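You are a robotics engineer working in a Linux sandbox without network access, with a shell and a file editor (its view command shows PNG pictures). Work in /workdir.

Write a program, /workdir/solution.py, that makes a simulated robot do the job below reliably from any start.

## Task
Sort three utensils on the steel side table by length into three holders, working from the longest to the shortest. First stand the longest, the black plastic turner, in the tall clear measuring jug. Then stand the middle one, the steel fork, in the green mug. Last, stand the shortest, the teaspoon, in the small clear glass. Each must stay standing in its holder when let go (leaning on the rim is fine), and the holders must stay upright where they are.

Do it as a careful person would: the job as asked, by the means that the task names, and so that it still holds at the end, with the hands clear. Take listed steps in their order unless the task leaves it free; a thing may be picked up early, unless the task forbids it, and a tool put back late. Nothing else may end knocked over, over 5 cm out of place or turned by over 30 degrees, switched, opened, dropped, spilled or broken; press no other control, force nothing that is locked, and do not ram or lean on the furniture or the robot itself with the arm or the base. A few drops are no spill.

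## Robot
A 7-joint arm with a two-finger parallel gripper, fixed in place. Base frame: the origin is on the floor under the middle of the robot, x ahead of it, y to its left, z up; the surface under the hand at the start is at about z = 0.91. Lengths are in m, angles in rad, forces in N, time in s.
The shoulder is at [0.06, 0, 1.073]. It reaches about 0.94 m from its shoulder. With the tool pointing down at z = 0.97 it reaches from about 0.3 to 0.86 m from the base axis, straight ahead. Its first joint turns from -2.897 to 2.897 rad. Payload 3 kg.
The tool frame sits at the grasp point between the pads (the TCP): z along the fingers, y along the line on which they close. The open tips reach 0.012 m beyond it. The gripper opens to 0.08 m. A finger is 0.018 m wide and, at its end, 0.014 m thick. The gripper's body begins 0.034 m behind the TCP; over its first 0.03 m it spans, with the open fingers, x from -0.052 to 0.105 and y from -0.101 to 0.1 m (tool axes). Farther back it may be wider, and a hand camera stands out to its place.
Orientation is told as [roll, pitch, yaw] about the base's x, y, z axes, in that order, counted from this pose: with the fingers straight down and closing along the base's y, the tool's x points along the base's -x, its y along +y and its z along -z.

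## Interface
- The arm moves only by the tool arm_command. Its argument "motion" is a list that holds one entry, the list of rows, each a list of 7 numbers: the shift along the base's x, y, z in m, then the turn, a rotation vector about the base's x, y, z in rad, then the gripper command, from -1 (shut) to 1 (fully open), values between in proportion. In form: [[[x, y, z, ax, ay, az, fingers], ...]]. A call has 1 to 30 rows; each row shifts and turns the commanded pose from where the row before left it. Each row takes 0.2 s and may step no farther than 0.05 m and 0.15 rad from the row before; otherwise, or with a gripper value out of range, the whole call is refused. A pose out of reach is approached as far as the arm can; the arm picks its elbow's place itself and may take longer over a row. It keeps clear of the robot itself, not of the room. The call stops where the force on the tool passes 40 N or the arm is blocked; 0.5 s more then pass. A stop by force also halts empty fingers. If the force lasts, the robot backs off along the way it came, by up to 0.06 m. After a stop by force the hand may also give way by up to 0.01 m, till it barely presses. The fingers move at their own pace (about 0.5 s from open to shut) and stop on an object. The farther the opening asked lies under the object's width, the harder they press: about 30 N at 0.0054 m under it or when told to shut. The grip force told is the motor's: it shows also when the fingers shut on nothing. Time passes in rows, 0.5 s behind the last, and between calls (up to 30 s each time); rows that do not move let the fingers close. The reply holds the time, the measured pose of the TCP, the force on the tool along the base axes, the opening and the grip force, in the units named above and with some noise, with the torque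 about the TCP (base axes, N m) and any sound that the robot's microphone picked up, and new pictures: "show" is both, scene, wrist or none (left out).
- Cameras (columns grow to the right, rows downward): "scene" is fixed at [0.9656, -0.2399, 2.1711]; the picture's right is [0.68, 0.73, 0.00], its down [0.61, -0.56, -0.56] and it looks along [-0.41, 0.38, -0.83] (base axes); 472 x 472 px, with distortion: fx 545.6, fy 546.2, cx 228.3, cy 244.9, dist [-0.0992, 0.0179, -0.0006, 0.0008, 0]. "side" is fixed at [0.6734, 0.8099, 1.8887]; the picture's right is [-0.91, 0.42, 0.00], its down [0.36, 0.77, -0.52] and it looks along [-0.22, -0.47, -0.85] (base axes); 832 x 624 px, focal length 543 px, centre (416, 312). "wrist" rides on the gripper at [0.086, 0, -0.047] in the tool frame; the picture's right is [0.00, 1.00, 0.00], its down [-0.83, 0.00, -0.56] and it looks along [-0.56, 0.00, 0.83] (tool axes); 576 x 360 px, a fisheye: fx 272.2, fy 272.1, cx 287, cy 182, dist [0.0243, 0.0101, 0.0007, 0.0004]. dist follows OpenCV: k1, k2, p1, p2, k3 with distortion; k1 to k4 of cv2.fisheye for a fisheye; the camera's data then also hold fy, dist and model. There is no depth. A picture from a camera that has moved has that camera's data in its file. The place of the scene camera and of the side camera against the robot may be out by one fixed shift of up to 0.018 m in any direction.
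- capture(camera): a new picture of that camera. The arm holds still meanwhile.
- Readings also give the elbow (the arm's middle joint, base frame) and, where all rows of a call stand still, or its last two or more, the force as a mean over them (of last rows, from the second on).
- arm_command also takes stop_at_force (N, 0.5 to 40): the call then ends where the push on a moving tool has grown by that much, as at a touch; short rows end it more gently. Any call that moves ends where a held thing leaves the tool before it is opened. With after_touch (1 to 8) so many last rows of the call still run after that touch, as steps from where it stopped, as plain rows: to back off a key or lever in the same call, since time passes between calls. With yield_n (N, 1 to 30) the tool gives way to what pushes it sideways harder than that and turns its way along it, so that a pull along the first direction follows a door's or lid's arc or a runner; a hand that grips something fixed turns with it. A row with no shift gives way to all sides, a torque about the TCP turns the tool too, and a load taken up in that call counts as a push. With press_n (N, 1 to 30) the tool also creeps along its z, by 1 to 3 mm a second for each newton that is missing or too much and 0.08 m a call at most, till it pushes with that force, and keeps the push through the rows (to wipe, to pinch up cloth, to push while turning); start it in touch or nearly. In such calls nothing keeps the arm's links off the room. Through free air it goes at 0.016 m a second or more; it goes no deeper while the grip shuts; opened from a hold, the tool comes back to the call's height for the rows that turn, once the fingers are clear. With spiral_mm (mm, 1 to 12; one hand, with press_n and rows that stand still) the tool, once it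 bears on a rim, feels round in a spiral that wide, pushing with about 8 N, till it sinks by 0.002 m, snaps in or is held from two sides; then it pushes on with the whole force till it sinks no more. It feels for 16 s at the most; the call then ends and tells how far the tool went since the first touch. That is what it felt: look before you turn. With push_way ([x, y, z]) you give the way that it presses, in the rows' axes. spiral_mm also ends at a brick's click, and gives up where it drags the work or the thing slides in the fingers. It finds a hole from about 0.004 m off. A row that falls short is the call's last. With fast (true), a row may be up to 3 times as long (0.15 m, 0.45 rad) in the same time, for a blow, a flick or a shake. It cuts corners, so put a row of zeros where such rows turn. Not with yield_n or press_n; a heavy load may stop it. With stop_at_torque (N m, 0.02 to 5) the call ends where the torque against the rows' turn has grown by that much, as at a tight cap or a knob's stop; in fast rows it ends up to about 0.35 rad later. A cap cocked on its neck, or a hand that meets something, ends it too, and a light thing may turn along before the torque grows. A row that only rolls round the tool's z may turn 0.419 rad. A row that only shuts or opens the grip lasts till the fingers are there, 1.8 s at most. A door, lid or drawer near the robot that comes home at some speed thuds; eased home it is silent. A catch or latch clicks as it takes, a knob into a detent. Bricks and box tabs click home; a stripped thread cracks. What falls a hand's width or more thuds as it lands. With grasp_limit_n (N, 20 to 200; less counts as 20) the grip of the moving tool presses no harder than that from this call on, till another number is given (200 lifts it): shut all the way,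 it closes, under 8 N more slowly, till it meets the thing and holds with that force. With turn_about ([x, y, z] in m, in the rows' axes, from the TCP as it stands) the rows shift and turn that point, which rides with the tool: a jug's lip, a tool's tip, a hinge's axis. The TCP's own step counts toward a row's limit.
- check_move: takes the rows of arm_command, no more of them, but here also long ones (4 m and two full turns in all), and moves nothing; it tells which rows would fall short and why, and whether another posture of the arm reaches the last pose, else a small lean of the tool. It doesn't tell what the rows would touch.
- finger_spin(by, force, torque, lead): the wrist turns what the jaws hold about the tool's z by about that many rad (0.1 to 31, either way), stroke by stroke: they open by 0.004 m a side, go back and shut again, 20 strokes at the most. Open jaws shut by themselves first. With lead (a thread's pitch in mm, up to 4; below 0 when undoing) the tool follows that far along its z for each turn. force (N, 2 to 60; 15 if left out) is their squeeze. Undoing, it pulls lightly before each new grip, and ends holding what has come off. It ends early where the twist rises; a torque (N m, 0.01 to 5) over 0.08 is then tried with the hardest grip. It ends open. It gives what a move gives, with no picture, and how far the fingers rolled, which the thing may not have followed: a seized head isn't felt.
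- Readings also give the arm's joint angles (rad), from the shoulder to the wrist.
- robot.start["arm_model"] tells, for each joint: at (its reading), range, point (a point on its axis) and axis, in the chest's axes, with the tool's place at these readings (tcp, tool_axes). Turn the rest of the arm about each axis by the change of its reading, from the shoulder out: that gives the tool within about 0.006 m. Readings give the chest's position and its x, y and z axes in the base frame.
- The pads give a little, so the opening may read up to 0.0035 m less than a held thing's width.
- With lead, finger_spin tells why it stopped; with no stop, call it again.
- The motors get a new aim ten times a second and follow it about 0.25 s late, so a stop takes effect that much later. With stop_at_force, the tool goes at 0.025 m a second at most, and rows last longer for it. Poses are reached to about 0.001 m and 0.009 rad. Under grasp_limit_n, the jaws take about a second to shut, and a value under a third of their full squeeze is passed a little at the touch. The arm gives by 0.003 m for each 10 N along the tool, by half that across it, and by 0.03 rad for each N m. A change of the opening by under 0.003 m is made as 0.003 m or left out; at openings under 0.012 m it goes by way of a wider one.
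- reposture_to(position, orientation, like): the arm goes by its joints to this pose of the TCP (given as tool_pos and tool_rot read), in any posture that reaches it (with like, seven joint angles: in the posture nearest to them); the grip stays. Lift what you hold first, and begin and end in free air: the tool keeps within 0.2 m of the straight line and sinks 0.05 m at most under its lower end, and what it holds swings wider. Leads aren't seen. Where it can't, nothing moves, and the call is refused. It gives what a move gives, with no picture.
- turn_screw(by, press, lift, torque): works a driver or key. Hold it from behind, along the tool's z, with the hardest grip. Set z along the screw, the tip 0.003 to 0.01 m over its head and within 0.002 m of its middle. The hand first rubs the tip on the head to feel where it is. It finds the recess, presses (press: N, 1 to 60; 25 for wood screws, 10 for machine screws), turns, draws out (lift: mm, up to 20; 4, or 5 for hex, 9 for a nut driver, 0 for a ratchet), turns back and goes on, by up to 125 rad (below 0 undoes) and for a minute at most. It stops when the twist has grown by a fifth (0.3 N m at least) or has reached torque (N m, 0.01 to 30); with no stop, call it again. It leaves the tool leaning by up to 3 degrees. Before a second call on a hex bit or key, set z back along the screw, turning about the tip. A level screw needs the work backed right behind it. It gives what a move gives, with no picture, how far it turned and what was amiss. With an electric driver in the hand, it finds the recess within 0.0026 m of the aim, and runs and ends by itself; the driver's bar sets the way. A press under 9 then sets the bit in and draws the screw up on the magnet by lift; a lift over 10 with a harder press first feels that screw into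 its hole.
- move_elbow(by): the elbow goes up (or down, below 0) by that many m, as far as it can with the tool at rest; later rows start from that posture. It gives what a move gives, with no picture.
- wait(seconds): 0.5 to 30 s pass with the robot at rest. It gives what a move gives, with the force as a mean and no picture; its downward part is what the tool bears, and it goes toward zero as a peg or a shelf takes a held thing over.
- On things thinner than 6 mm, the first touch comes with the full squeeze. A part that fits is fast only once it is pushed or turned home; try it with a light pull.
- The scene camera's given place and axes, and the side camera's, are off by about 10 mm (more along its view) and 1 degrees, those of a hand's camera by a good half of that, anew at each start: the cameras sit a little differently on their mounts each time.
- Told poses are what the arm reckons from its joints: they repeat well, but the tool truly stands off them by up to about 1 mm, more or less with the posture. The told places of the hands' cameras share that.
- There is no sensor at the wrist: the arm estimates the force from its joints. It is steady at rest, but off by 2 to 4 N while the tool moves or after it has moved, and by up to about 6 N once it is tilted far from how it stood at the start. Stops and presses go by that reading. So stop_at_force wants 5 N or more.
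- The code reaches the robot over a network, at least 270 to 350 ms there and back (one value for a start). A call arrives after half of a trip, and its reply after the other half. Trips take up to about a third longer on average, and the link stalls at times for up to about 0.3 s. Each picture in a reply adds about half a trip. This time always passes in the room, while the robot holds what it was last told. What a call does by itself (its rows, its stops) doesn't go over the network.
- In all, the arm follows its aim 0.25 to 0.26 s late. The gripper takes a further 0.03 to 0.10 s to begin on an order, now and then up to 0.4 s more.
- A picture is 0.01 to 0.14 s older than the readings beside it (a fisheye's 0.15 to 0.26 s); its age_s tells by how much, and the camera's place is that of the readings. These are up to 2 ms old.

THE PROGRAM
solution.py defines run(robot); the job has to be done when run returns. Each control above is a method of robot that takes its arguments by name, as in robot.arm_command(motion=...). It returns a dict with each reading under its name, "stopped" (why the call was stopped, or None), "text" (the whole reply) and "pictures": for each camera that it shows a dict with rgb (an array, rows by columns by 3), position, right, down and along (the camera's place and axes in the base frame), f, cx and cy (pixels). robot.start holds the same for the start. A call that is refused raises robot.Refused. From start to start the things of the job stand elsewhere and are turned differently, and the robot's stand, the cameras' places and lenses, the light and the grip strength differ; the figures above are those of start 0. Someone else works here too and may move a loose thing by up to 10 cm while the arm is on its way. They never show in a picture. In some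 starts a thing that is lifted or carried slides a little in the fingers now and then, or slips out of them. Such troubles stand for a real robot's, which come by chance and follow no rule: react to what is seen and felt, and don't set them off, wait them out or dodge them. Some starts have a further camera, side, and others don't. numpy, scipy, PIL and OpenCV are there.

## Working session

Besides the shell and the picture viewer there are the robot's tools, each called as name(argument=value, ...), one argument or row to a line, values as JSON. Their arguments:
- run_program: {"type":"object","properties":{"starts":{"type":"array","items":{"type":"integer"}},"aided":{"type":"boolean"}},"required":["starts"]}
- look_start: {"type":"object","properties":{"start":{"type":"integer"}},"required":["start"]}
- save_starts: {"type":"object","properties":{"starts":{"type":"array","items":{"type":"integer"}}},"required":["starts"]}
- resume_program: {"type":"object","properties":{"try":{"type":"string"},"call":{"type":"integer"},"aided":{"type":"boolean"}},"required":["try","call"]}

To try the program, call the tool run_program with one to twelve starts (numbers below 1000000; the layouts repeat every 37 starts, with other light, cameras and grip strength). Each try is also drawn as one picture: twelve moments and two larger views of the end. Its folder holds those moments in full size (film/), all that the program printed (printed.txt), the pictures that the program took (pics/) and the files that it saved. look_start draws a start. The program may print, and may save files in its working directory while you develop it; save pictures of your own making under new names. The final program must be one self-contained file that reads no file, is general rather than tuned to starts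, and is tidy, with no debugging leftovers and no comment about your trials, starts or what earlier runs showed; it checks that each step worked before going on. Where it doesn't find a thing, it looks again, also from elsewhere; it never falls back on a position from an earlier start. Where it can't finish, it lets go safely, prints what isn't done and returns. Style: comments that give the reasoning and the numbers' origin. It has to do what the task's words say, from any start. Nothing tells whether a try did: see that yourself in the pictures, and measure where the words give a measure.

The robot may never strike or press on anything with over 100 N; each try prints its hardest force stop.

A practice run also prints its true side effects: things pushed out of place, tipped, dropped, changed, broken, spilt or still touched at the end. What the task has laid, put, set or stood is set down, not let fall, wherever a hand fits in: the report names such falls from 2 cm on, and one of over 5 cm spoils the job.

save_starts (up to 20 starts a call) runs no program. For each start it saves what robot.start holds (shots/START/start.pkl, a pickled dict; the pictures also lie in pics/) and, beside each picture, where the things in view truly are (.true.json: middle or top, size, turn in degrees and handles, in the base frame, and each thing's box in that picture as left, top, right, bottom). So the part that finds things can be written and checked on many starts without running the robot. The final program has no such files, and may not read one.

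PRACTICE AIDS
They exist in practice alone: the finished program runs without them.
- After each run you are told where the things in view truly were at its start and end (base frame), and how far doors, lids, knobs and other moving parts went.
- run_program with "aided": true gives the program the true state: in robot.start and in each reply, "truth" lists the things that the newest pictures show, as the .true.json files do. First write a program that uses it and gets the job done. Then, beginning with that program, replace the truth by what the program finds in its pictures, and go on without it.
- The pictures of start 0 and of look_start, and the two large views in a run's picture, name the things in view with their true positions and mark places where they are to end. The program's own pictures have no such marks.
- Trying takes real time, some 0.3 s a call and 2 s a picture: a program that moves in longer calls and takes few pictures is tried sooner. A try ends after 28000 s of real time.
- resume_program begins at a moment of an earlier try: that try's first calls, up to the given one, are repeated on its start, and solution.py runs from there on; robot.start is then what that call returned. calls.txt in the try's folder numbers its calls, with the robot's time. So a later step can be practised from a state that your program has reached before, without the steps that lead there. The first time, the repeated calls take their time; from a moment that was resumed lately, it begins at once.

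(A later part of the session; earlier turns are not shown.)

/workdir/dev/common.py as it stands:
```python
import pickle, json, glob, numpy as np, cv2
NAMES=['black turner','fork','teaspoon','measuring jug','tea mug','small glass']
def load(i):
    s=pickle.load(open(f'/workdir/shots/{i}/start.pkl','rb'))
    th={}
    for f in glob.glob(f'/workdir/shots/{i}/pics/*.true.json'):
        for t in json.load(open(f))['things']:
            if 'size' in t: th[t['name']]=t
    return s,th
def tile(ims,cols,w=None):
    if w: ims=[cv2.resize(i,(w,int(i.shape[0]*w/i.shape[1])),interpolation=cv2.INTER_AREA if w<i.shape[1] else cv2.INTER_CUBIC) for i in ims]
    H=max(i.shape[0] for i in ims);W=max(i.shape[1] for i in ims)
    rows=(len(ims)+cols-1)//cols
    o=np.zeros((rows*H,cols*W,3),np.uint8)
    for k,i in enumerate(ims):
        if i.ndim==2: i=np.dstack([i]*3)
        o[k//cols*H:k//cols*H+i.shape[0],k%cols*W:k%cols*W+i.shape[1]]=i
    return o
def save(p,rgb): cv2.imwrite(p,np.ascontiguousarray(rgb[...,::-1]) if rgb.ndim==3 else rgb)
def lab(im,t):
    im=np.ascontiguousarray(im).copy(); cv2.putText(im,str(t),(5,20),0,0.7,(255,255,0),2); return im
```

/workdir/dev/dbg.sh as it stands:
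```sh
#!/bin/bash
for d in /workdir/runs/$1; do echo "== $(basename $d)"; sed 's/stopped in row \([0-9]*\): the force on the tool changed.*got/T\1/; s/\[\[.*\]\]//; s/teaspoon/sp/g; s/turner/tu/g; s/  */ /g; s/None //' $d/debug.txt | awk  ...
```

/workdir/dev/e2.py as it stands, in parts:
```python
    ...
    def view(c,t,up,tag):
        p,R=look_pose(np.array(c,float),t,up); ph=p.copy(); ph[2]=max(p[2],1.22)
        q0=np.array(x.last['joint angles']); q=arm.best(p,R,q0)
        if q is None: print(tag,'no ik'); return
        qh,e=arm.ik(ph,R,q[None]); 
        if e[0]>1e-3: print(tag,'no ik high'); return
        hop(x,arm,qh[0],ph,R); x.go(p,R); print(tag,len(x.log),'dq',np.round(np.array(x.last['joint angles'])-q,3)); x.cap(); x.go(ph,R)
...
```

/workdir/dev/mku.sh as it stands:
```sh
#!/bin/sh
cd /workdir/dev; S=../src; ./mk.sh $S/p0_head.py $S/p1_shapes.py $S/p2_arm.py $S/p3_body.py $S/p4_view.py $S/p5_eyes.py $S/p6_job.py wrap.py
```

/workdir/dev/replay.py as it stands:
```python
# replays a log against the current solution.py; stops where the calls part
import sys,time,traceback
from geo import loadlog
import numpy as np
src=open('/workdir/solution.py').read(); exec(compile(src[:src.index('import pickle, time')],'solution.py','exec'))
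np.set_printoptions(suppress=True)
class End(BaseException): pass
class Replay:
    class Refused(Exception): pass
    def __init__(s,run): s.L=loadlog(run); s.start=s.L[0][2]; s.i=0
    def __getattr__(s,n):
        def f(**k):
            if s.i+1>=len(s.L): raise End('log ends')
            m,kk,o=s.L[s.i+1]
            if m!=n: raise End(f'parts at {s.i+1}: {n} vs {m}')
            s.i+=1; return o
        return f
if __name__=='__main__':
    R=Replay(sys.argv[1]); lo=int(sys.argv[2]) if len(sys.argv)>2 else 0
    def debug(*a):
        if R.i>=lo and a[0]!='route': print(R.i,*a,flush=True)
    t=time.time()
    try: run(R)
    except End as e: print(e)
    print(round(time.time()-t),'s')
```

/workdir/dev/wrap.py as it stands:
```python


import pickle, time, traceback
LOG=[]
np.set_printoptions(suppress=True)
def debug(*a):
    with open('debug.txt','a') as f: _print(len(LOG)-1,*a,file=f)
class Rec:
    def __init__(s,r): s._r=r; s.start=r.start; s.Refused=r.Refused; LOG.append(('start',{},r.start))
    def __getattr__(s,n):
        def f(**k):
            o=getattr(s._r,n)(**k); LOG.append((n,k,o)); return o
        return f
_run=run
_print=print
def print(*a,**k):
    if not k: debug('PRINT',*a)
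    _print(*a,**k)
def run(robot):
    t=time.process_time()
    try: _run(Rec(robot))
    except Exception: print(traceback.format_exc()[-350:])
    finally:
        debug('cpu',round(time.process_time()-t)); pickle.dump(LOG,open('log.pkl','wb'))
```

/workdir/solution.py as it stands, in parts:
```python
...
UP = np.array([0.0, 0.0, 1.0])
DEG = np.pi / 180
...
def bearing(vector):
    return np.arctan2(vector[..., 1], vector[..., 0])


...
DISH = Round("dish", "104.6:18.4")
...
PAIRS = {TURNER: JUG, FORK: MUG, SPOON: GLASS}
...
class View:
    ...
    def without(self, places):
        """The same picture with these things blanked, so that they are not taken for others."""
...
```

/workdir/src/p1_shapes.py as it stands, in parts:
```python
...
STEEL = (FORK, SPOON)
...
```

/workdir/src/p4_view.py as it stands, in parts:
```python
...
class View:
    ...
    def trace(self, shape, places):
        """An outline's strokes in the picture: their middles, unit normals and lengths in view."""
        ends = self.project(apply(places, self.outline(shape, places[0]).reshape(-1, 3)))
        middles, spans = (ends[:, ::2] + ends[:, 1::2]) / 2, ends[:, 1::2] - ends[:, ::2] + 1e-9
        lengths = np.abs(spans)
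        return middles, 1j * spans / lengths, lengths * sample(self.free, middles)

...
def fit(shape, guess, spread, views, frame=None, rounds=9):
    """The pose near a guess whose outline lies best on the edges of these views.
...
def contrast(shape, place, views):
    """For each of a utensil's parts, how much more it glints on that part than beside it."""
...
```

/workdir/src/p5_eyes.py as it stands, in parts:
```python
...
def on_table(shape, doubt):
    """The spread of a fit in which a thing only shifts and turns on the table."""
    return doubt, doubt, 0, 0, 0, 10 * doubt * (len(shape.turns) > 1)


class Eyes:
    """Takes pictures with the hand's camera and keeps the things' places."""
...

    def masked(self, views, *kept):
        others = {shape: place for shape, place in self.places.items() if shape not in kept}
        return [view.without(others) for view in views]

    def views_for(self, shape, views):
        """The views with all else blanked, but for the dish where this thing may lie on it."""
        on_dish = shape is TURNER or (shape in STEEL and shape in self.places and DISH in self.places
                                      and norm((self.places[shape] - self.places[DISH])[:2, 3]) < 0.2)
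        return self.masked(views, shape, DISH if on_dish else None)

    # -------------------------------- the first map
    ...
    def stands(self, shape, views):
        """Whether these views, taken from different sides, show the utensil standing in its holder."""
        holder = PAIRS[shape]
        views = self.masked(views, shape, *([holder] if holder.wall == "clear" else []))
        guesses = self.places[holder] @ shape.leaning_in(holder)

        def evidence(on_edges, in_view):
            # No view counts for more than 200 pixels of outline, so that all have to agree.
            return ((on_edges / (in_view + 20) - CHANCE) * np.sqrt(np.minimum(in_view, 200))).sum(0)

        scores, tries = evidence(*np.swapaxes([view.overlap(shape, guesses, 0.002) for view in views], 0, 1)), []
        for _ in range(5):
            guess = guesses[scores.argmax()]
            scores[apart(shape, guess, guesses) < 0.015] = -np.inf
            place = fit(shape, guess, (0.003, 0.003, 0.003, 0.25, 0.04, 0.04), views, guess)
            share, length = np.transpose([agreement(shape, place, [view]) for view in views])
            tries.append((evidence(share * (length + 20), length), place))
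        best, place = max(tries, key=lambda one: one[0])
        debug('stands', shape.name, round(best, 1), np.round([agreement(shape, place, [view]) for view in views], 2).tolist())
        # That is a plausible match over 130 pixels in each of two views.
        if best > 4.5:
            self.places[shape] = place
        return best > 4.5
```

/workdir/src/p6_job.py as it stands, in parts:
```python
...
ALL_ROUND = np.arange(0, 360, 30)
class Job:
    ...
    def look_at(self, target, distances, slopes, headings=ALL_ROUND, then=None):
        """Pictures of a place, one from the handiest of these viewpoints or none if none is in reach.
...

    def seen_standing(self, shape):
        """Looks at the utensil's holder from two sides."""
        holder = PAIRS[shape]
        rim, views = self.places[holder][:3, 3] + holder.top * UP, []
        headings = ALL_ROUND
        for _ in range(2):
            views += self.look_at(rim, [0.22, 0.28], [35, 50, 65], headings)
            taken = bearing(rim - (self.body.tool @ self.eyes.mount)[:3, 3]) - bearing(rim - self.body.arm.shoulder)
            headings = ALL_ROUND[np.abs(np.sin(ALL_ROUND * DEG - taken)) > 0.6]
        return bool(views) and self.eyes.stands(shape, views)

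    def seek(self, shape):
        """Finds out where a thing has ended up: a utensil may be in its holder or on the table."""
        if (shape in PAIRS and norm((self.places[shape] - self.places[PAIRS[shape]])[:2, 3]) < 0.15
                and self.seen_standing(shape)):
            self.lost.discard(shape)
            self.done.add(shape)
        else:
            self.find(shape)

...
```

```bash
cd /workdir/dev; ./dbg.sh '011_start0' 130
```

```text
== 011_start0
14 calib 6 [ 1.4 -5.4 -0.5 -0.4 -0.4 0.2] 1.02;14 calib 6 [ 1.8 -5.6 -1. -0.5 -0.4 0.2] 0.92;14 anchor green mug [ 0.5 1195.41];14 anchor dish [ 0.81 664.64];14 search measuring jug [0.596 0.16 ] [ 0.55 1912.22] [2.62, 1.16];14 search small glass [0.425 0.555] [ 0.59 604.66] [2.19, 0.38];14 search paper roll [0.885 0.181] [ 0.72 852.69] [3.06, 0.71];14 search ham tray [0.035 0.625] [ 0.64 669.78] [2.52, 2.51];14 search greasing pad [0.366 0.792] [ 0.45 686.79] [1.55, 0.33];32 calib 37 [ 2.2 -2.8 -0. -0.2 -0.4 0.3] 1.06;32 calib 37 [ 2.2 -2.7 -0.1 -0.2 -0.4 0.3] 1.04;32 calib 38 [ 2.2 -2.7 0.1 -0.2 -0.4 0.3] 1.0;32 search tu [0.186 0.358] [ 0.86 1450.71] [3.28, 3.15, 4.37, 1.74, 1.23, 1.83];34 search tu [0.186 0.358] [ 0.85 1911.68] [2.84, 3.16, 4.62, 1.53, 1.42, 2.23];34 follow tu 0.74 0.74 463 0.9;34 search fork [0.706 0.475] [ 0.34 1368.51] [1.14, 0.97, 0.92, 0.69];39 search fork [0.703 0.473] [ 0.38 1922.33] [1.53, 1.24, 0.88, 0.74];39 follow fork 0.39 0.44 545 0.4;39 search sp [0.574 0.699] [ 0.47 654.31] [1.6, 0.46, 0.85, 0.75];42 search sp [0.576 0.701] [ 0.46 905.55] [1.68, 0.53, 0.87, 0.66];42 follow sp 0.49 0.46 261 1.4;42 pick tu 39 3.77 ;47 follow tu 0.8 0.8 389 1.0;49 follow tu 0.52 0.52 289 1.0;50 down [0.7 0.5 0.6];51 shut 0.0248;52 lay 234 45 1.56;56 laid [ 0. -0.1 -0.1];58 pick tu 0 0.54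 ;64 follow tu 0.9 0.9 726 1.5;66 follow tu 0.82 0.82 750 1.0;67 down [ 0. -0.3 0.7];68 shut 0.025;72 hand 0.87 0.88 4;72 follow measuring jug 0.49 0.49 753 2.4;72 stand tu 21 0.41;77 hand 0.86 0.85 5;78 in [ 0.2 -0. 0.8] 0.025;79 gone? measuring jug 0.67 116;80 in T21 [0.2 0.1 0.5] 0.025;81 gone? measuring jug 0.38 948;89 stands tu 18.5 ;89 pick fork 13 3.37 ;94 follow fork 0.62 0.43 585 3.6;96 follow fork 0.59 0.4 835 3.5;97 down [ 0.4 -0.2 -0.2];98 shut 0.0081;99 lay 435 97 1.0;103 laid [-0.3 -0.7 0.5];105 pick fork 0 0.24 ;109 follow fork 0.51 0.59 1079 1.1;111 follow fork 0.57 0.43 1402 0.7;112 down [-0.5 0.3 0.3];113 shut 0.0079;119 hand 0.67 0.64 4;119 follow green mug 0.49 0.49 604 2.6;119 stand fork 14 0.25;121 hand 0.6 0.6 11;122 in [ 0.3 -0.3 0.5] 0.0079;123 gone? green mug 0.45 641;124 in [-0.2 0.1 -0.1] 0.0079;125 gone? green mug 0.6 1312;131 stands fork 8.5 ;131 pick sp 1 1.13 ;138 follow sp 0.46 0.55 462 1.5;140 follow sp 0.49 0.55 639 0.8;141 down [ 0.1 -1.2 -0.3];142 shut 0.0065;147 hand 0.5 0.52 4;147 follow small glass 0.55 0.55 446 0.8;147 stand sp 11 0.97;151 hand 0.45 0.45 5;152 in [-0.2 0.4 -0.6] 0.0066;153 gone? small glass 0.6 491;154 in [ 0.1 -0.2 -0.1] 0.0065;155 gone? small glass 0.36 802;162 stands sp 7.1 ;163 PRINT The tu stands in the measuring jug.;163 PRINT The fork stands in the green mug.;163 PRINT The sp stands in the small glass.;163 cpu 44;
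```

```bash
cd /workdir/src; python - <<'E'
import re
p='p5_eyes.py'; s=open(p).read()
s=s.replace('''        views = self.masked(views, shape, *([holder] if holder.wall == "clear" else []))
''','''        if holder.wall == "opaque":
            views = [view.without({holder: self.places[holder]}) for view in views]
''')
s=s.replace('''    def masked(self, views, *kept):
        others = {shape: place for shape, place in self.places.items() if shape not in kept}
        return [view.without(others) for view in views]

''','')
s=s.replace('''        return self.masked(views, shape, DISH if on_dish else None)
''','''        others = {other: place for other, place in self.places.items()
                  if other is not shape and not (other is DISH and on_dish)}
        return [view.without(others) for view in views]
''')
open(p,'w').write(s)
p='p6_job.py'; s=open(p).read()
a=s.index('    def seen_standing'); b=s.index('    def seek')
s=s[:a]+'''    def seen_standing(self, shape):
        """Looks at the utensil's holder from two sides, and from two more if they do not show it there."""
        holder = PAIRS[shape]
        rim = self.places[holder][:3, 3] + holder.top * UP
        views, headings = [], ALL_ROUND
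        for _ in range(4):
            views += self.look_at(rim, [0.19, 0.26], [35, 50, 65], headings)
            if len(views) > 1 and self.eyes.stands(shape, views):
                return True
            taken = bearing(rim - (self.body.tool @ self.eyes.mount)[:3, 3]) - bearing(rim - self.body.arm.shoulder)
            headings = headings[np.cos(headings * DEG - taken) < np.cos(40 * DEG)]
        return False

'''+s[b:]
open(p,'w').write(s)
E
cd ../dev; ./mku.sh; python -c "exec(open('/workdir/solution.py').read())"
```

```text
(no output)
```

run_program(
  starts=[2,4,5,15,9,11,13,16],
  aided=true,
)

```text
start 2: the program ran to its end; ended at 436 s after 274 calls; force stops 0; side effects: none; picture: runs/012_start2/film.png
truly, at the start (base frame, m): black turner middle [0.222, 0.394, 0.932], turned -85.0 degrees; measuring jug middle [0.548, 0.058, 0.982], turned -127.0 degrees; fork middle [0.525, 0.401, 0.921], turned 135.0 degrees; tea mug middle [0.446, 0.337, 0.957], turned -22.0 degrees; teaspoon middle [0.709, 0.426, 0.917], turned -166.0 degrees; small glass middle [0.639, 0.649, 0.95], turned -6.0 degrees
truly, at the end (base frame, m): black turner middle [0.574, 0.051, 1.009], turned -46.0 degrees; measuring jug middle [0.549, 0.057, 0.982], turned -127.0 degrees; fork middle [0.404, 0.336, 0.998], turned 17.0 degrees; tea mug middle [0.446, 0.337, 0.957], turned -22.0 degrees; teaspoon middle [0.778, 0.41, 0.917], turned -165.0 degrees; small glass middle [0.639, 0.649, 0.95], turned -6.0 degrees; kitchen roll middle [1.004, 0.198, 1.025], turned 135.0 degrees
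teaspoon: the teaspoon is not where it was
teaspoon: the teaspoon is not where it was
teaspoon: the teaspoon is not where it was
teaspoon: the teaspoon is not where it was
teaspoon: the teaspoon is not where it was
teaspoon: the teaspoon is not where it was
teaspoon: the teaspoon is not where it was
teaspoon: the teaspoon is not where it was
teaspoon: the teaspoon is not where it was
teaspoon: the teaspoon is not where it was
teaspoon: the teaspoon is not where it was
teaspoon: the teaspoon is not where it was
Stopping: the teaspoon could not be stood in the small glass
The turner stands in the measuring jug.
The fork stands in the green mug.
Not done: the teaspoon was not seen standing in the small glass.

start 4: the program ran to its end; ended at 298 s after 177 calls; force stops 0; side effects: none; picture: runs/012_start4/film.png
truly, at the start (base frame, m): black turner middle [0.186, 0.429, 0.932], turned -85.0 degrees; measuring jug middle [0.7, 0.18, 0.982], turned 104.0 degrees; fork middle [0.474, 0.388, 0.921], turned -48.0 degrees; tea mug middle [0.397, 0.233, 0.957], turned 155.0 degrees; teaspoon middle [0.566, 0.46, 0.917], turned -180.0 degrees; small glass middle [0.302, 0.665, 0.95], turned -94.0 degrees; cured ham slice middle [-0.027, 0.601, 0.958], its own corners [[-0.002, 0.604, 0.951], [-0.035, 0.624, 0.951], [-0.042, 0.607, 0.973], [-0.018, 0.593, 0.972]], 38% lying open; cured ham slice middle [0.052, 0.638, 0.953], its own corners [[0.07, 0.678, 0.953], [0.01, 0.621, 0.951], [0.033, 0.594, 0.957], [0.095, 0.654, 0.955]], 64% lying open; cured ham slice middle [-0.032, 0.628, 0.96], its own corners [[0.0, 0.616, 0.966], [-0.044, 0.652, 0.968], [-0.064, 0.617, 0.958], [-0.037, 0.608, 0.975]], 54% lying open; white dish middle [0.172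, 0.478, 0.921], turned 135.0 degrees; cured ham slice middle [-0.033, 0.631, 0.95], its own corners [[0.027, 0.62, 0.95], [-0.053, 0.693, 0.95], [-0.089, 0.634, 0.95], [-0.024, 0.573, 0.95]], 100% lying open; cured ham slice middle [-0.013, 0.661, 0.956], its own corners [[0.023, 0.647, 0.954], [-0.015, 0.683, 0.966], [-0.046, 0.663, 0.953], [-0.015, 0.653, 0.968]], 37% lying open; ham slice middle [0.009, 0.683, 0.961], its own corners [[0.026, 0.686, 0.976], [0.002, 0.709, 0.964], [-0.014, 0.664, 0.966], [0.021, 0.667, 0.969]], 46% lying open; cured ham slice middle [-0.064, 0.635, 0.957], its own corners [[-0.042, 0.648, 0.955], [-0.063, 0.653, 0.972], [-0.076, 0.61, 0.964], [-0.054, 0.619, 0.951]], 31% lying open; ham slice middle [0.012, 0.704, 0.959], its own corners [[0.025, 0.691, 0.981], [0.003, 0.708, 0.974], [-0.017, 0.692, 0.954], [0.032, 0.68, 0.957]], 35% lying open; ham slice middle [0.037, 0.698, 0.95], its own corners [[0.097, 0.681, 0.95], [0.031, 0.755, 0.95], [-0.02, 0.719, 0.95], [0.042, 0.639, 0.95]], 100% lying open
truly, at the end (base frame, m): black turner middle [0.726, 0.156, 1.009], turned -24.0 degrees; measuring jug middle [0.701, 0.18, 0.982], turned 103.0 degrees; fork middle [0.387, 0.225, 0.998], turned 0.0 degrees; tea mug middle [0.397, 0.233, 0.957], turned 155.0 degrees; teaspoon middle [0.284, 0.67, 0.975], turned -12.0 degrees; small glass middle [0.302, 0.665, 0.95], turned -94.0 degrees; ham slice middle [0.114, 0.776, 0.956], its own corners [[0.149, 0.761, 0.956], [0.084, 0.808, 0.954], [0.067, 0.784, 0.958], [0.126, 0.736, 0.953]], 30% lying open; ham slice middle [0.107, 0.761, 0.95], its own corners [[0.164, 0.757, 0.95], [0.1, 0.819, 0.95], [0.047, 0.785, 0.95], [0.116, 0.704, 0.95]], 100% lying open; ham slice middle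 [0.079, 0.73, 0.958], its own corners [[0.12, 0.707, 0.952], [0.046, 0.764, 0.95], [0.043, 0.759, 0.953], [0.128, 0.703, 0.955]], 28% lying open; greasing pad middle [0.368, 0.863, 0.942], turned 135.0 degrees; cured ham slice middle [0.052, 0.638, 0.953], its own corners [[0.07, 0.678, 0.953], [0.01, 0.621, 0.951], [0.033, 0.594, 0.957], [0.095, 0.654, 0.955]], 64% lying open; white dish middle [0.172, 0.478, 0.921], turned 135.0 degrees; ham slice middle [0.037, 0.698, 0.95], its own corners [[0.097, 0.681, 0.95], [0.031, 0.755, 0.95], [-0.02, 0.719, 0.95], [0.042, 0.639, 0.95]], 100% lying open; drain shelf middle [0.037, 0.697, 0.931], turned 133.0 degrees; ham slice middle [0.009, 0.683, 0.961], its own corners [[0.026, 0.686, 0.976], [0.002, 0.709, 0.964], [-0.014, 0.664, 0.966], [0.021, 0.667, 0.969]], 46% lying open; ham pan middle [0.037, 0.697, 0.943], turned 133.0 degrees
turner: the utensil slipped out of the fingers
The turner stands in the measuring jug.
The fork stands in the green mug.
The teaspoon stands in the small glass.

start 5: the program ran to its end; ended at 512 s after 320 calls; force stops 0; side effects: none; picture: runs/012_start5/film.png
truly, at the start (base frame, m): black turner middle [0.186, 0.288, 0.932], turned -85.0 degrees; measuring jug middle [0.579, -0.139, 0.982], turned -82.0 degrees; fork middle [0.699, 0.047, 0.921], turned -33.0 degrees; tea mug middle [0.43, 0.182, 0.957], turned 102.0 degrees; teaspoon middle [0.655, 0.537, 0.917], turned -139.0 degrees; small glass middle [0.68, 0.252, 0.95], turned -84.0 degrees; white dish middle [0.172, 0.337, 0.921], turned 135.0 degrees
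truly, at the end (base frame, m): black turner middle [0.6, -0.147, 1.014], turned -44.0 degrees; measuring jug middle [0.579, -0.139, 0.982], turned -83.0 degrees; fork middle [0.42, 0.187, 0.998], turned -58.0 degrees; tea mug middle [0.43, 0.182, 0.957], turned 102.0 degrees; teaspoon middle [0.655, 0.537, 0.917], turned -139.0 degrees; small glass middle [0.68, 0.252, 0.95], turned -84.0 degrees
teaspoon: the teaspoon is not where it was
teaspoon: the teaspoon is not where it was
teaspoon: the teaspoon is not where it was
teaspoon: the teaspoon is not where it was
teaspoon: the teaspoon is not where it was
teaspoon: the teaspoon is not where it was
teaspoon: the teaspoon is not where it was
teaspoon: the teaspoon is not where it was
teaspoon: the teaspoon is not where it was
teaspoon: the teaspoon is not where it was
teaspoon: the teaspoon is not where it was
teaspoon: the teaspoon is not where it was
Stopping: the teaspoon could not be stood in the small glass
The turner stands in the measuring jug.
The fork stands in the green mug.
Not done: the teaspoon was not seen standing in the small glass.

start 15: the program ran to its end; ended at 289 s after 162 calls; force stops 0; side effects: none; picture: runs/012_start15/film.png
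truly, at the start (base frame, m): black turner middle [0.435, 0.122, 0.932], turned -129.0 degrees; measuring jug middle [0.466, -0.405, 0.982], turned -142.0 degrees; fork middle [0.759, -0.149, 0.921], turned -93.0 degrees; tea mug middle [0.545, -0.086, 0.957], turned 126.0 degrees; teaspoon middle [0.645, 0.094, 0.917], turned 123.0 degrees; small glass middle [0.881, -0.108, 0.95], turned -167.0 degrees
truly, at the end (base frame, m): black turner middle [0.469, -0.419, 1.009], turned -111.0 degrees; measuring jug middle [0.466, -0.405, 0.982], turned -142.0 degrees; fork middle [0.532, -0.088, 0.997], turned -30.0 degrees; tea mug middle [0.545, -0.087, 0.957], turned 126.0 degrees; teaspoon middle [0.893, -0.121, 0.975], turned 133.0 degrees; small glass middle [0.881, -0.108, 0.95], turned -167.0 degrees; kitchen roll middle [0.85, -0.539, 1.025], turned 90.0 degrees
The turner stands in the measuring jug.
The fork stands in the green mug.
The teaspoon stands in the small glass.

start 9: the program ran to its end; ended at 342 s after 195 calls; force stops 0; side effects: none; picture: runs/012_start9/film.png
truly, at the start (base frame, m): black turner middle [0.186, 0.429, 0.932], turned -85.0 degrees; measuring jug middle [0.675, 0.167, 0.982], turned -83.0 degrees; fork middle [0.757, 0.416, 0.921], turned -2.0 degrees; tea mug middle [0.384, 0.224, 0.957], turned -7.0 degrees; teaspoon middle [0.355, 0.727, 0.917], turned -74.0 degrees; small glass middle [0.434, 0.536, 0.95], turned 118.0 degrees
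truly, at the end (base frame, m): black turner middle [0.696, 0.175, 1.009], turned -16.0 degrees; measuring jug middle [0.675, 0.166, 0.982], turned -83.0 degrees; fork middle [0.343, 0.212, 0.998], turned 30.0 degrees; tea mug middle [0.384, 0.224, 0.957], turned -7.0 degrees; teaspoon middle [0.432, 0.554, 0.976], turned -79.0 degrees; small glass middle [0.434, 0.536, 0.95], turned 118.0 degrees; white dish middle [0.172, 0.478, 0.921], turned 135.0 degrees; greasing pad middle [0.368, 0.863, 0.942], turned 135.0 degrees
fork: the fork is not where it was
The turner stands in the measuring jug.
The fork stands in the green mug.
The teaspoon stands in the small glass.

start 11: the program ran to its end; ended at 247 s after 147 calls; force stops 0; side effects: none; picture: runs/012_start11/film.png
truly, at the start (base frame, m): black turner middle [0.151, 0.323, 0.932], turned -85.0 degrees; measuring jug middle [0.554, 0.029, 0.982], turned -22.0 degrees; fork middle [0.67, 0.163, 0.921], turned -59.0 degrees; tea mug middle [0.501, 0.356, 0.957], turned -10.0 degrees; teaspoon middle [0.7, 0.482, 0.917], turned -49.0 degrees; small glass middle [0.385, 0.305, 0.95], turned 59.0 degrees; white dish middle [0.136, 0.372, 0.921], turned 135.0 degrees
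truly, at the end (base frame, m): black turner middle [0.562, 0.011, 1.014], turned -46.0 degrees; measuring jug middle [0.554, 0.028, 0.982], turned -22.0 degrees; fork middle [0.478, 0.385, 0.998], turned -77.0 degrees; tea mug middle [0.501, 0.357, 0.957], turned -9.0 degrees; teaspoon middle [0.386, 0.324, 0.976], turned -99.0 degrees; small glass middle [0.385, 0.306, 0.95], turned 59.0 degrees; white dish middle [0.136, 0.372, 0.921], turned 135.0 degrees
The turner stands in the measuring jug.
The fork stands in the green mug.
The teaspoon stands in the small glass.

start 13: the program ran to its end; ended at 264 s after 160 calls; force stops 0; side effects: none; picture: runs/012_start13/film.png
truly, at the start (base frame, m): black turner middle [0.151, 0.394, 0.932], turned -85.0 degrees; measuring jug middle [0.545, 0.022, 0.982], turned -78.0 degrees; fork middle [0.482, 0.543, 0.921], turned 113.0 degrees; tea mug middle [0.41, 0.283, 0.957], turned -139.0 degrees; teaspoon middle [0.506, 0.67, 0.917], turned -39.0 degrees; small glass middle [0.583, 0.409, 0.95], turned -82.0 degrees
truly, at the end (base frame, m): black turner middle [0.558, 0.019, 1.009], turned -47.0 degrees; measuring jug middle [0.545, 0.022, 0.982], turned -78.0 degrees; fork middle [0.4, 0.305, 0.998], turned -25.0 degrees; tea mug middle [0.41, 0.283, 0.957], turned -139.0 degrees; teaspoon middle [0.584, 0.427, 0.976], turned -95.0 degrees; small glass middle [0.583, 0.41, 0.95], turned -82.0 degrees; kitchen roll middle [0.844, 0.207, 1.025], turned 135.0 degrees
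truly, parts that move: pail handle turns from 0 (shut) to 190 (open) degrees: -0 at the start, -0 to -0 on the way, -0 at the end
The turner stands in the measuring jug.
The fork stands in the green mug.
The teaspoon stands in the small glass.

start 16: the program ran to its end; ended at 343 s after 204 calls; force stops 0; side effects: none; picture: runs/012_start16/film.png
truly, at the start (base frame, m): black turner middle [0.116, 0.358, 0.932], turned -85.0 degrees; measuring jug middle [0.603, 0.075, 0.982], turned -60.0 degrees; fork middle [0.622, 0.361, 0.921], turned 129.0 degrees; tea mug middle [0.365, 0.301, 0.957], turned 174.0 degrees; teaspoon middle [0.464, 0.396, 0.917], turned -10.0 degrees; small glass middle [0.192, 0.535, 0.95], turned -55.0 degrees
truly, at the end (base frame, m): black turner middle [0.617, 0.078, 1.009], turned -24.0 degrees; measuring jug middle [0.603, 0.075, 0.982], turned -59.0 degrees; fork middle [0.411, 0.277, 0.998], turned -76.0 degrees; tea mug middle [0.4, 0.253, 0.957], turned 175.0 degrees; teaspoon middle [0.182, 0.549, 0.976], turned -55.0 degrees; small glass middle [0.192, 0.535, 0.95], turned -55.0 degrees; white dish middle [0.101, 0.407, 0.921], turned 135.0 degrees; cured ham slice middle [-0.019, 0.567, 0.953], its own corners [[-0.001, 0.608, 0.953], [-0.06, 0.55, 0.951], [-0.038, 0.523, 0.957], [0.024, 0.583, 0.955]], 64% lying open; ham slice middle [0.008, 0.659, 0.958], its own corners [[0.049, 0.637, 0.952], [-0.025, 0.693, 0.95], [-0.028, 0.688, 0.953], [0.057, 0.633, 0.955]], 28% lying open; ham slice middle [0.043, 0.706, 0.956], its own corners [[0.079, 0.69, 0.956], [0.013, 0.737, 0.954], [-0.004, 0.713, 0.958], [0.055, 0.665, 0.953]], 30% lying open; ham slice middle [0.036, 0.691,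 0.95], its own corners [[0.093, 0.687, 0.95], [0.03, 0.748, 0.95], [-0.024, 0.714, 0.95], [0.046, 0.633, 0.95]], 100% lying open; ham slice middle [-0.034, 0.627, 0.95], its own corners [[0.026, 0.61, 0.95], [-0.04, 0.684, 0.95], [-0.091, 0.649, 0.95], [-0.029, 0.568, 0.95]], 100% lying open; drain shelf middle [-0.033, 0.626, 0.931], turned 133.0 degrees; ham slice middle [-0.062, 0.612, 0.961], its own corners [[-0.045, 0.615, 0.976], [-0.069, 0.639, 0.964], [-0.085, 0.594, 0.966], [-0.05, 0.596, 0.969]], 46% lying open; ham slice middle [-0.059, 0.633, 0.959], its own corners [[-0.046, 0.621, 0.981], [-0.067, 0.637, 0.974], [-0.087, 0.621, 0.954], [-0.039, 0.609, 0.957]], 35% lying open; ham pan middle [-0.033, 0.626, 0.943], turned 133.0 degrees
fork: the green mug is not where it was
teaspoon: the teaspoon is not where it was
teaspoon: the utensil slipped out of the fingers
The turner stands in the measuring jug.
The fork stands in the green mug.
The teaspoon stands in the small glass.
```

```bash
cd /workdir/dev; for s in 2 5; do grep -n "teaspoon\|rival" ../runs/012_start$s/debug.txt | cut -d: -f2- | cut -c1-150 | head -24; echo; done
```

```text
40 search teaspoon [0.708 0.425] [  0.5  686.87] [1.78, 1.23, 0.87, 0.8]
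43 search teaspoon [0.709 0.426] [   0.55 1028.55] [2.25, 1.99, 1.05, 1.15]
43 follow teaspoon 0.45 0.63 345 1.4
127 pick teaspoon 15 3.42 [[-0.21, -0.0, -0.978], [-0.028, -0.0, 0.014]]
131 follow teaspoon 0.44 0.56 424 1.4
133 follow teaspoon 0.11 -0.04 429 6.0
133 PRINT teaspoon: the teaspoon is not where it was
142 search teaspoon [0.778 0.411] [  0.56 464.28] [1.92, 1.2, 1.84, 0.51]
145 search teaspoon [0.778 0.41 ] [  0.54 689.57] [2.01, 1.25, 0.97, 0.94]
145 follow teaspoon 0.39 0.47 226 2.0
145 pick teaspoon 181 3.58 [[-0.21, -0.0, -0.978], [0.01, -0.0, 0.014]]
148 follow teaspoon 0.44 0.34 411 2.2
150 follow teaspoon 0.46 0.26 435 3.7
150 PRINT teaspoon: the teaspoon is not where it was
154 search teaspoon [0.777 0.409] [  0.61 220.84] [1.78, 0.82, 0.75, 0.96]
156 search teaspoon [0.778 0.409] [  0.56 445.52] [1.88, 1.03, 1.1, 0.98]
156 follow teaspoon 0.43 0.49 225 1.8
156 pick teaspoon 181 3.58 [[-0.21, -0.0, -0.978], [0.01, -0.0, 0.014]]
159 follow teaspoon 0.45 0.39 400 2.4
161 follow teaspoon 0.42 0.24 460 1.6
161 PRINT teaspoon: the teaspoon is not where it was
165 search teaspoon [0.777 0.409] [  0.63 223.  ] [1.87, 1.17, 1.11, 0.96]
167 search teaspoon [0.778 0.409] [  0.56 446.82] [1.89, 1.31, 1.11, 0.94]
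167 follow teaspoon 0.41 0.47 225 0.3

38 search teaspoon [0.65  0.529] [  0.37 640.81] [1.11, 0.65, 0.67, 0.19]
42 search teaspoon [0.651 0.533] [  0.41 983.42] [1.43, 1.36, 0.66, 0.48]
42 follow teaspoon 0.52 0.52 357 4.1
125 pick teaspoon 13 3.63 [[-0.21, -0.0, -0.978], [-0.028, -0.0, 0.014]]
131 follow teaspoon 0.57 0.41 448 2.1
133 follow teaspoon 0.46 0.14 636 2.6
133 PRINT teaspoon: the teaspoon is not where it was
141 search teaspoon [0.654 0.537] [  0.46 481.59] [1.46, 0.63, 0.51, 0.51]
143 search teaspoon [0.654 0.537] [  0.48 750.99] [1.73, 0.57, 0.65, 0.59]
143 follow teaspoon 0.49 0.51 269 0.4
143 pick teaspoon 13 3.36 [[-0.21, -0.0, -0.978], [-0.028, 0.0, 0.014]]
147 follow teaspoon 0.6 0.45 443 2.7
149 follow teaspoon 0.46 0.13 634 2.0
149 PRINT teaspoon: the teaspoon is not where it was
157 search teaspoon [0.654 0.537] [  0.48 481.77] [1.56, 0.82, 0.54, 0.59]
159 search teaspoon [0.654 0.537] [  0.49 751.24] [1.78, 0.66, 0.62, 0.15]
159 follow teaspoon 0.47 0.5 270 0.5
159 pick teaspoon 13 3.36 [[-0.21, -0.0, -0.978], [-0.028, -0.0, 0.014]]
163 follow teaspoon 0.59 0.44 442 2.4
165 follow teaspoon 0.47 0.15 634 2.2
165 PRINT teaspoon: the teaspoon is not where it was
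173 search teaspoon [0.653 0.537] [  0.46 482.39] [1.46, 0.65, 0.57, 0.36]
175 search teaspoon [0.654 0.537] [  0.49 751.74] [1.76, 0.57, 0.64, 0.3]
175 follow teaspoon 0.49 0.52 269 0.5
```

```bash
cd /workdir/dev; cat > t18.py <<'E'
# replays a run and draws the follow() calls in a range
import sys
import replay as R_
from replay import *
from common import save,tile,lab
run_,lo,hi=sys.argv[1],int(sys.argv[2]),int(sys.argv[3])
R=Replay(run_); ims=[]
def dbg(*a):
    if lo<=R.i<=hi and a[0]!='route': print(R.i,*a,flush=True)
    if R.i>hi: raise End('end')
R_.debug=dbg
of=Eyes.follow
def follow(self,shape,view):
    if lo<=R.i<=hi:
        views=self.views_for(shape,[view]); place=fit(shape,self.places[shape],on_table(shape,.005),views)
        if shape in STEEL: print(np.round(contrast(shape,place,views),2))
        v=views[0]; im=cv2.resize(np.uint8(v.rgb*(.6+.4*v.free)[...,None]),None,fx=1.5,fy=1.5); im2=cv2.resize(np.uint8(255*np.dstack([v.glints]*3)),None,fx=1.5,fy=1.5)
        for p in v.trace(shape,place[None])[0][0]: cv2.circle(im2,(int(p.real*1.5),int(p.imag*1.5)),1,(255,0,0),-1)
        ims.extend([lab(im,R.i),im2])
    return of(self,shape,view)
Eyes.follow=follow
try: run(R)
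except End as e: print(e)
save(sys.argv[4],tile(ims,2,760))
E
export OMP_NUM_THREADS=1; python t18.py 012_start2 148 150 a.png & python t18.py 012_start5 147 149 b.png; wait; python -c "
from PIL import Image
a,b=Image.open('a.png'),Image.open('b.png'); c=Image.new('RGB',(a.width,a.height+b.height)); c.paste(a,(0,0)); c.paste(b,(0,a.height)); c.save('a.png')"
```

```text
teaspoon: the teaspoon is not where it was
[0.07 1.   1.15 0.63 0.43 0.37 0.19]
147 follow teaspoon 0.6 0.45 443 2.7
[-0.66 -0.66 -0.16  0.45  0.51 -0.69  0.42]
149 follow teaspoon 0.46 0.13 634 2.0
teaspoon: the teaspoon is not where it was
[0.22 0.22 0.86 0.5  0.32 0.3  0.44]
148 follow teaspoon 0.44 0.34 411 2.2
teaspoon: the teaspoon is not where it was
end
[ 0.44  0.86 -0.04  0.2   0.55 -0.49  0.7 ]
150 follow teaspoon 0.46 0.26 435 3.7
teaspoon: the teaspoon is not where it was
end
```

View /workdir/dev/a.png

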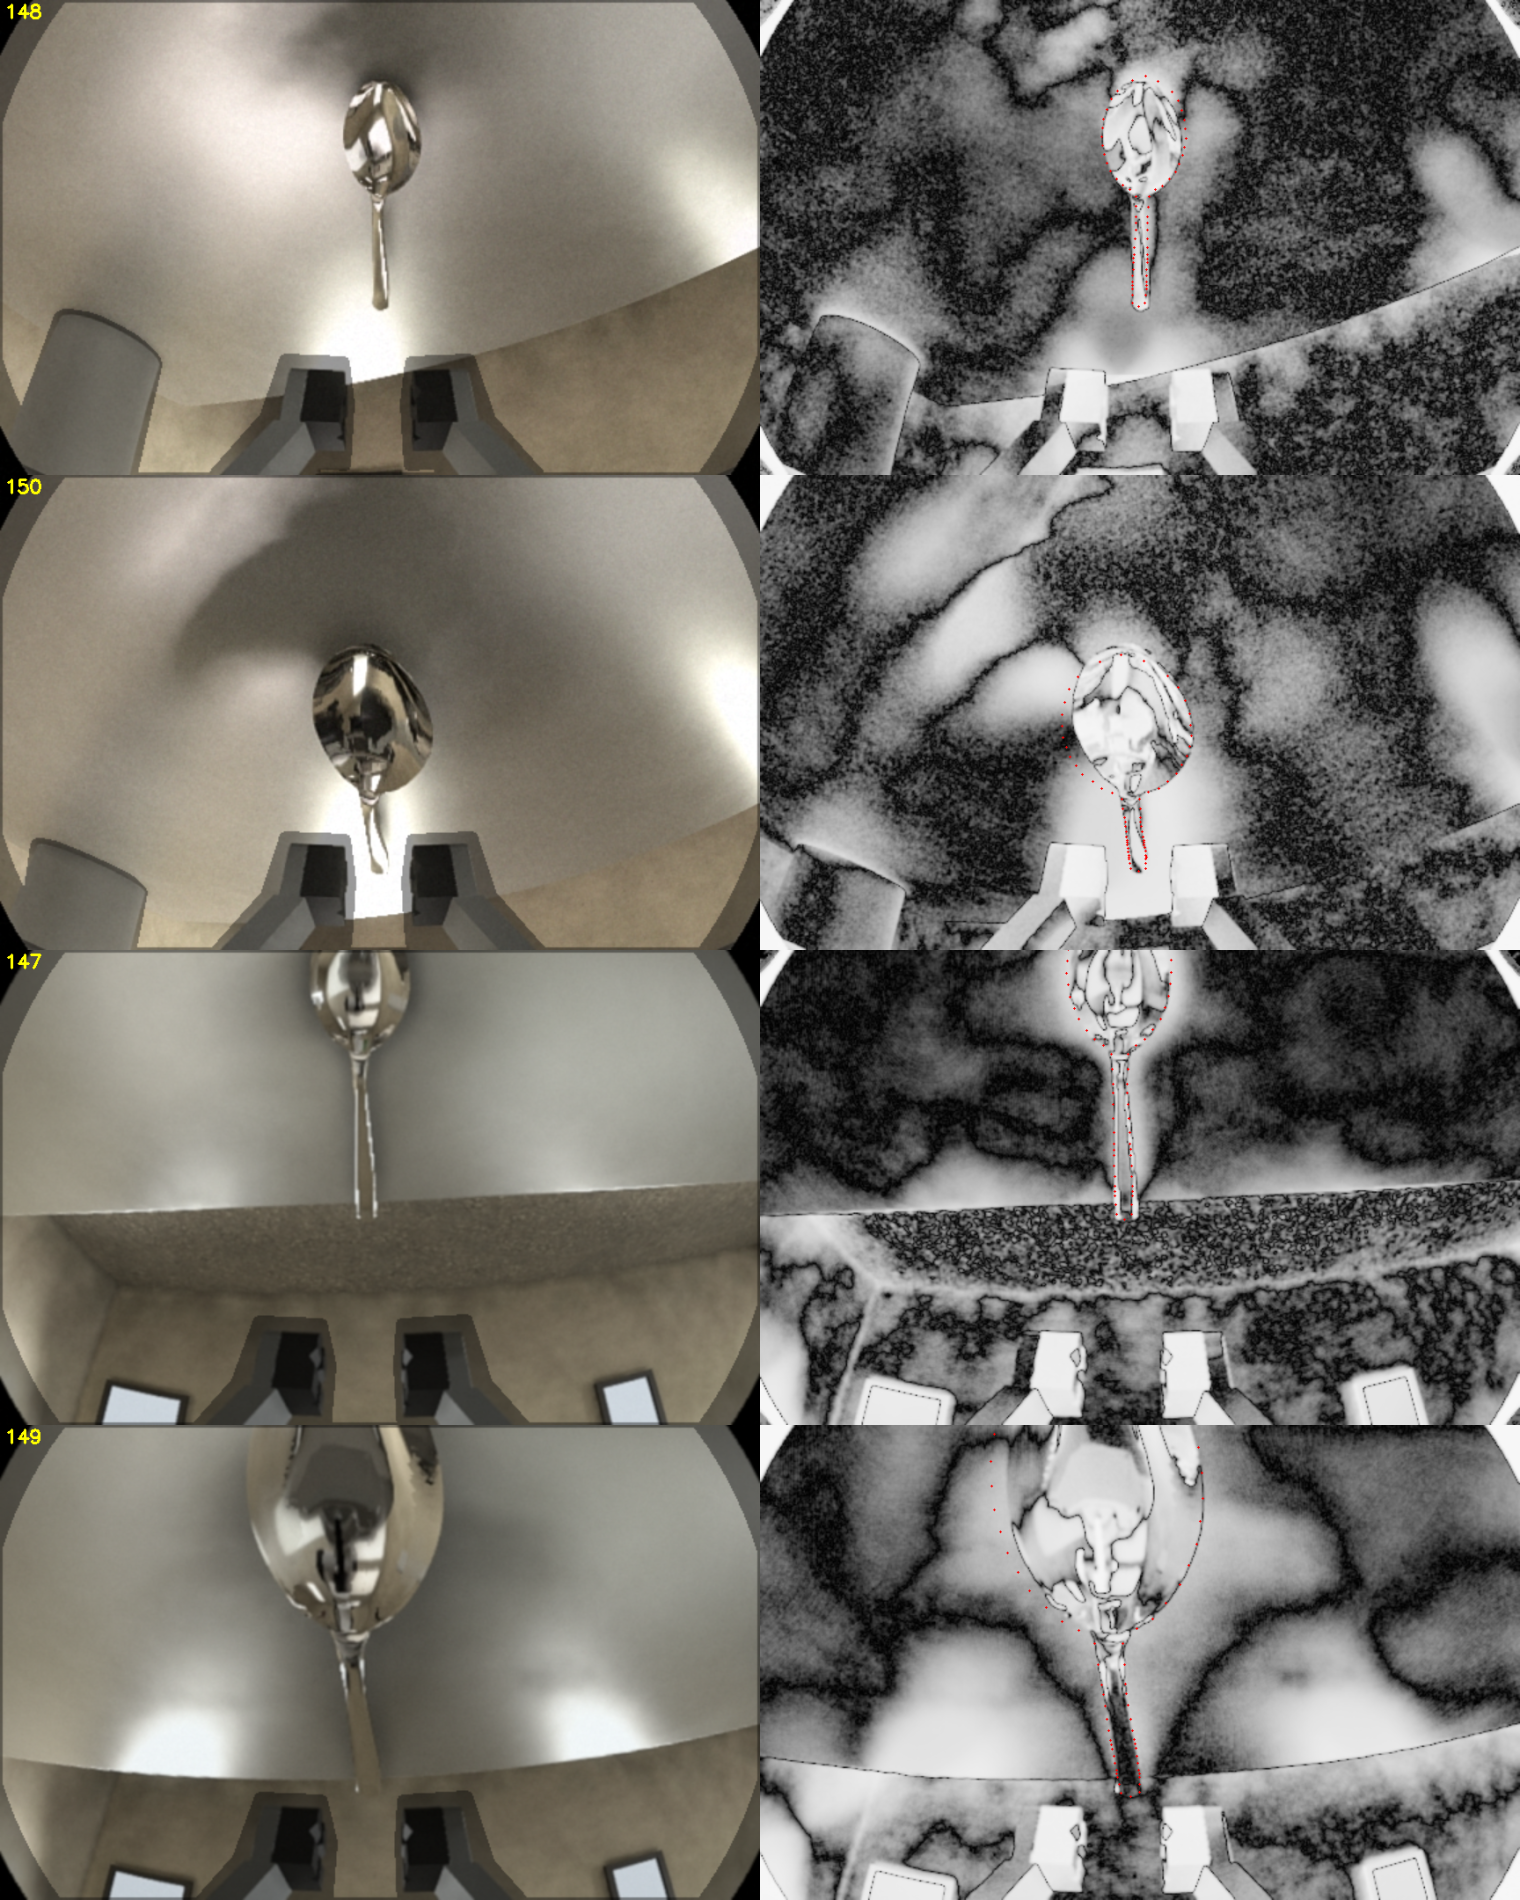

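```bash
cd /workdir/dev; cat > st.py <<'E'
import sys,glob,re,collections
D=collections.defaultdict(list)
for f in sorted(g for p in sys.argv[1:] for g in glob.glob(f'/workdir/runs/{p}/debug.txt')):
    L=[l.split() for l in open(f) if l.split()[1] not in ('route',)]
    k=0; prev=None
    for i,l in enumerate(L):
        if l[1]=='pick': k=0
        if l[1]=='follow':
            name=' '.join(l[2:-4]); kind='find' if L[i-1][1]=='search' else 'holder' if L[i-1][1]=='hand' else f'pick{k}'; k+=1
            D[name,kind].append(f"{l[-4][1:]}/{l[-3].replace('0.','.')}"+('!' if i+1<len(L) and L[i+1][1] in('PRINT','rival') else ''))
        if l[1]=='gone?' and int(l[-1])>150: D[' '.join(l[2:-2]),'gone'].append(l[-2][1:])
        if l[1]=='stands': D[l[2],'stands'].append(l[3])
        if l[1]=='hand': D['','hand'].append(f'{l[2][1:]}>{l[3][1:]}:{l[4]}') if float(l[3])>float(l[2])+.05 or float(l[2])<.4 else None
for k in sorted(D): print(k,' '.join(sorted(set(D[k]))))
E
python st.py '011*' '012*'
```

```text
('', 'hand') .35>.48:7 .51>.61:13 .58>.64:17 .72>.84:6 .73>.84:6 .77>.85:6
('fork', 'find') .36/.44 .39/.44 .42/.55 .42/.56 .42/.63 .43/.47 .45/.63 .46/.56 .52/.55 .54/.68 .56/.64
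('fork', 'pick0') .46/.45 .47/.53 .5/.45 .5/.54 .51/.59 .54/.51 .54/.55 .55/.58 .57/.53 .6/.48 .62/.43 .62/.57 .66/.63
('fork', 'pick1') .16/.0! .5/.39 .55/.44 .56/.44 .57/.43 .58/.4 .59/.4 .6/.55 .61/.47 .61/.52 .65/.48 .66/.48
('fork', 'stands') 10.4 10.8 12.7 6.7 8.5 9.2 9.4 9.6 9.7
('green mug', 'find') .6/.6
('green mug', 'gone') .35 .36 .45 .46 .48 .51 .53 .54 .55 .56 .58 .6 .61 .62 .63 .73
('green mug', 'holder') .05/.05! .42/.42 .49/.49 .51/.51 .56/.56 .59/.59 .61/.61 .62/.62 .66/.66 .67/.67
('measuring jug', 'gone') .38 .39 .41 .43 .46 .48 .53 .59 .61 .63
('measuring jug', 'holder') .44/.44 .45/.45 .46/.46 .48/.48 .49/.49 .5/.5 .53/.53 .55/.55
('small glass', 'gone') .32 .36 .42 .43 .44 .45 .47 .5 .53 .54 .56 .6 .62
('small glass', 'holder') .5/.5 .54/.54 .55/.55 .56/.56 .57/.57 .58/.58 .62/.62
('teaspoon', 'find') .25/.19! .28/.24 .29/.25 .3/.23 .32/.32 .37/.35 .39/.46 .39/.47 .39/.48 .4/.46 .4/.46! .4/.48 .41/.47 .41/.49 .42/.49 .43/.49 .45/.63 .47/.5 .47/.59 .48/.5 .48/.51 .48/.52 .48/.6 .48/.62 .49/.45 .49/.46 .49/.48 .49/.51 .49/.52 .49/.64 .5/.52! .5/.65 .52/.52 .54/.53
('teaspoon', 'pick0') .42/.34 .42/.38 .43/.33 .43/.51 .44/.33 .44/.34 .44/.54 .44/.56 .45/.34 .45/.39 .46/.33 .46/.35 .46/.55 .47/.35 .48/.36 .48/.46 .48/.59 .52/.58 .54/.57 .55/.47 .55/.57 .56/.45 .57/.41 .57/.44 .58/.39 .58/.42 .58/.44 .59/.38 .59/.39 .59/.41 .59/.42 .59/.44 .6/.45 .61/.41 .61/.55
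('teaspoon', 'pick1') .11/-.04! .35/.2! .38/.23! .39/.24! .4/.23! .42/.12! .42/.22! .42/.23! .42/.24! .44/.14! .44/.24! .44/.25! .44/.26! .45/.12! .45/.14! .46/.13! .46/.14! .46/.26! .47/.11! .47/.15! .48/.13! .48/.27! .48/.41 .49/.14! .49/.55 .5/.61 .51/.38 .51/.45 .51/.53 .53/.38 .53/.55 .57/.47 .58/.56 .69/.49
('teaspoon', 'stands') 10.2 2.7 5.7 5.9 6.1 6.6 6.9 7.1 7.2
('turner', 'find') .71/.71 .72/.72 .74/.74 .75/.75 .76/.76 .78/.78 .8/.8 .82/.82 .83/.83 .84/.84 .85/.85
('turner', 'pick0') .63/.63 .74/.74 .76/.76 .77/.77 .79/.79 .8/.8 .81/.81 .82/.82 .83/.83 .85/.85 .86/.86 .87/.87 .89/.89 .9/.9
('turner', 'pick1') .5/.5 .52/.52 .54/.54 .57/.57 .58/.58 .6/.6 .61/.61 .65/.65 .67/.67 .68/.68 .7/.7 .71/.71 .77/.77 .81/.81 .82/.82 .89/.89
('turner', 'stands') 15.3 17.2 17.8 18.3 18.4 18.5 18.7 18.9 19.2
```

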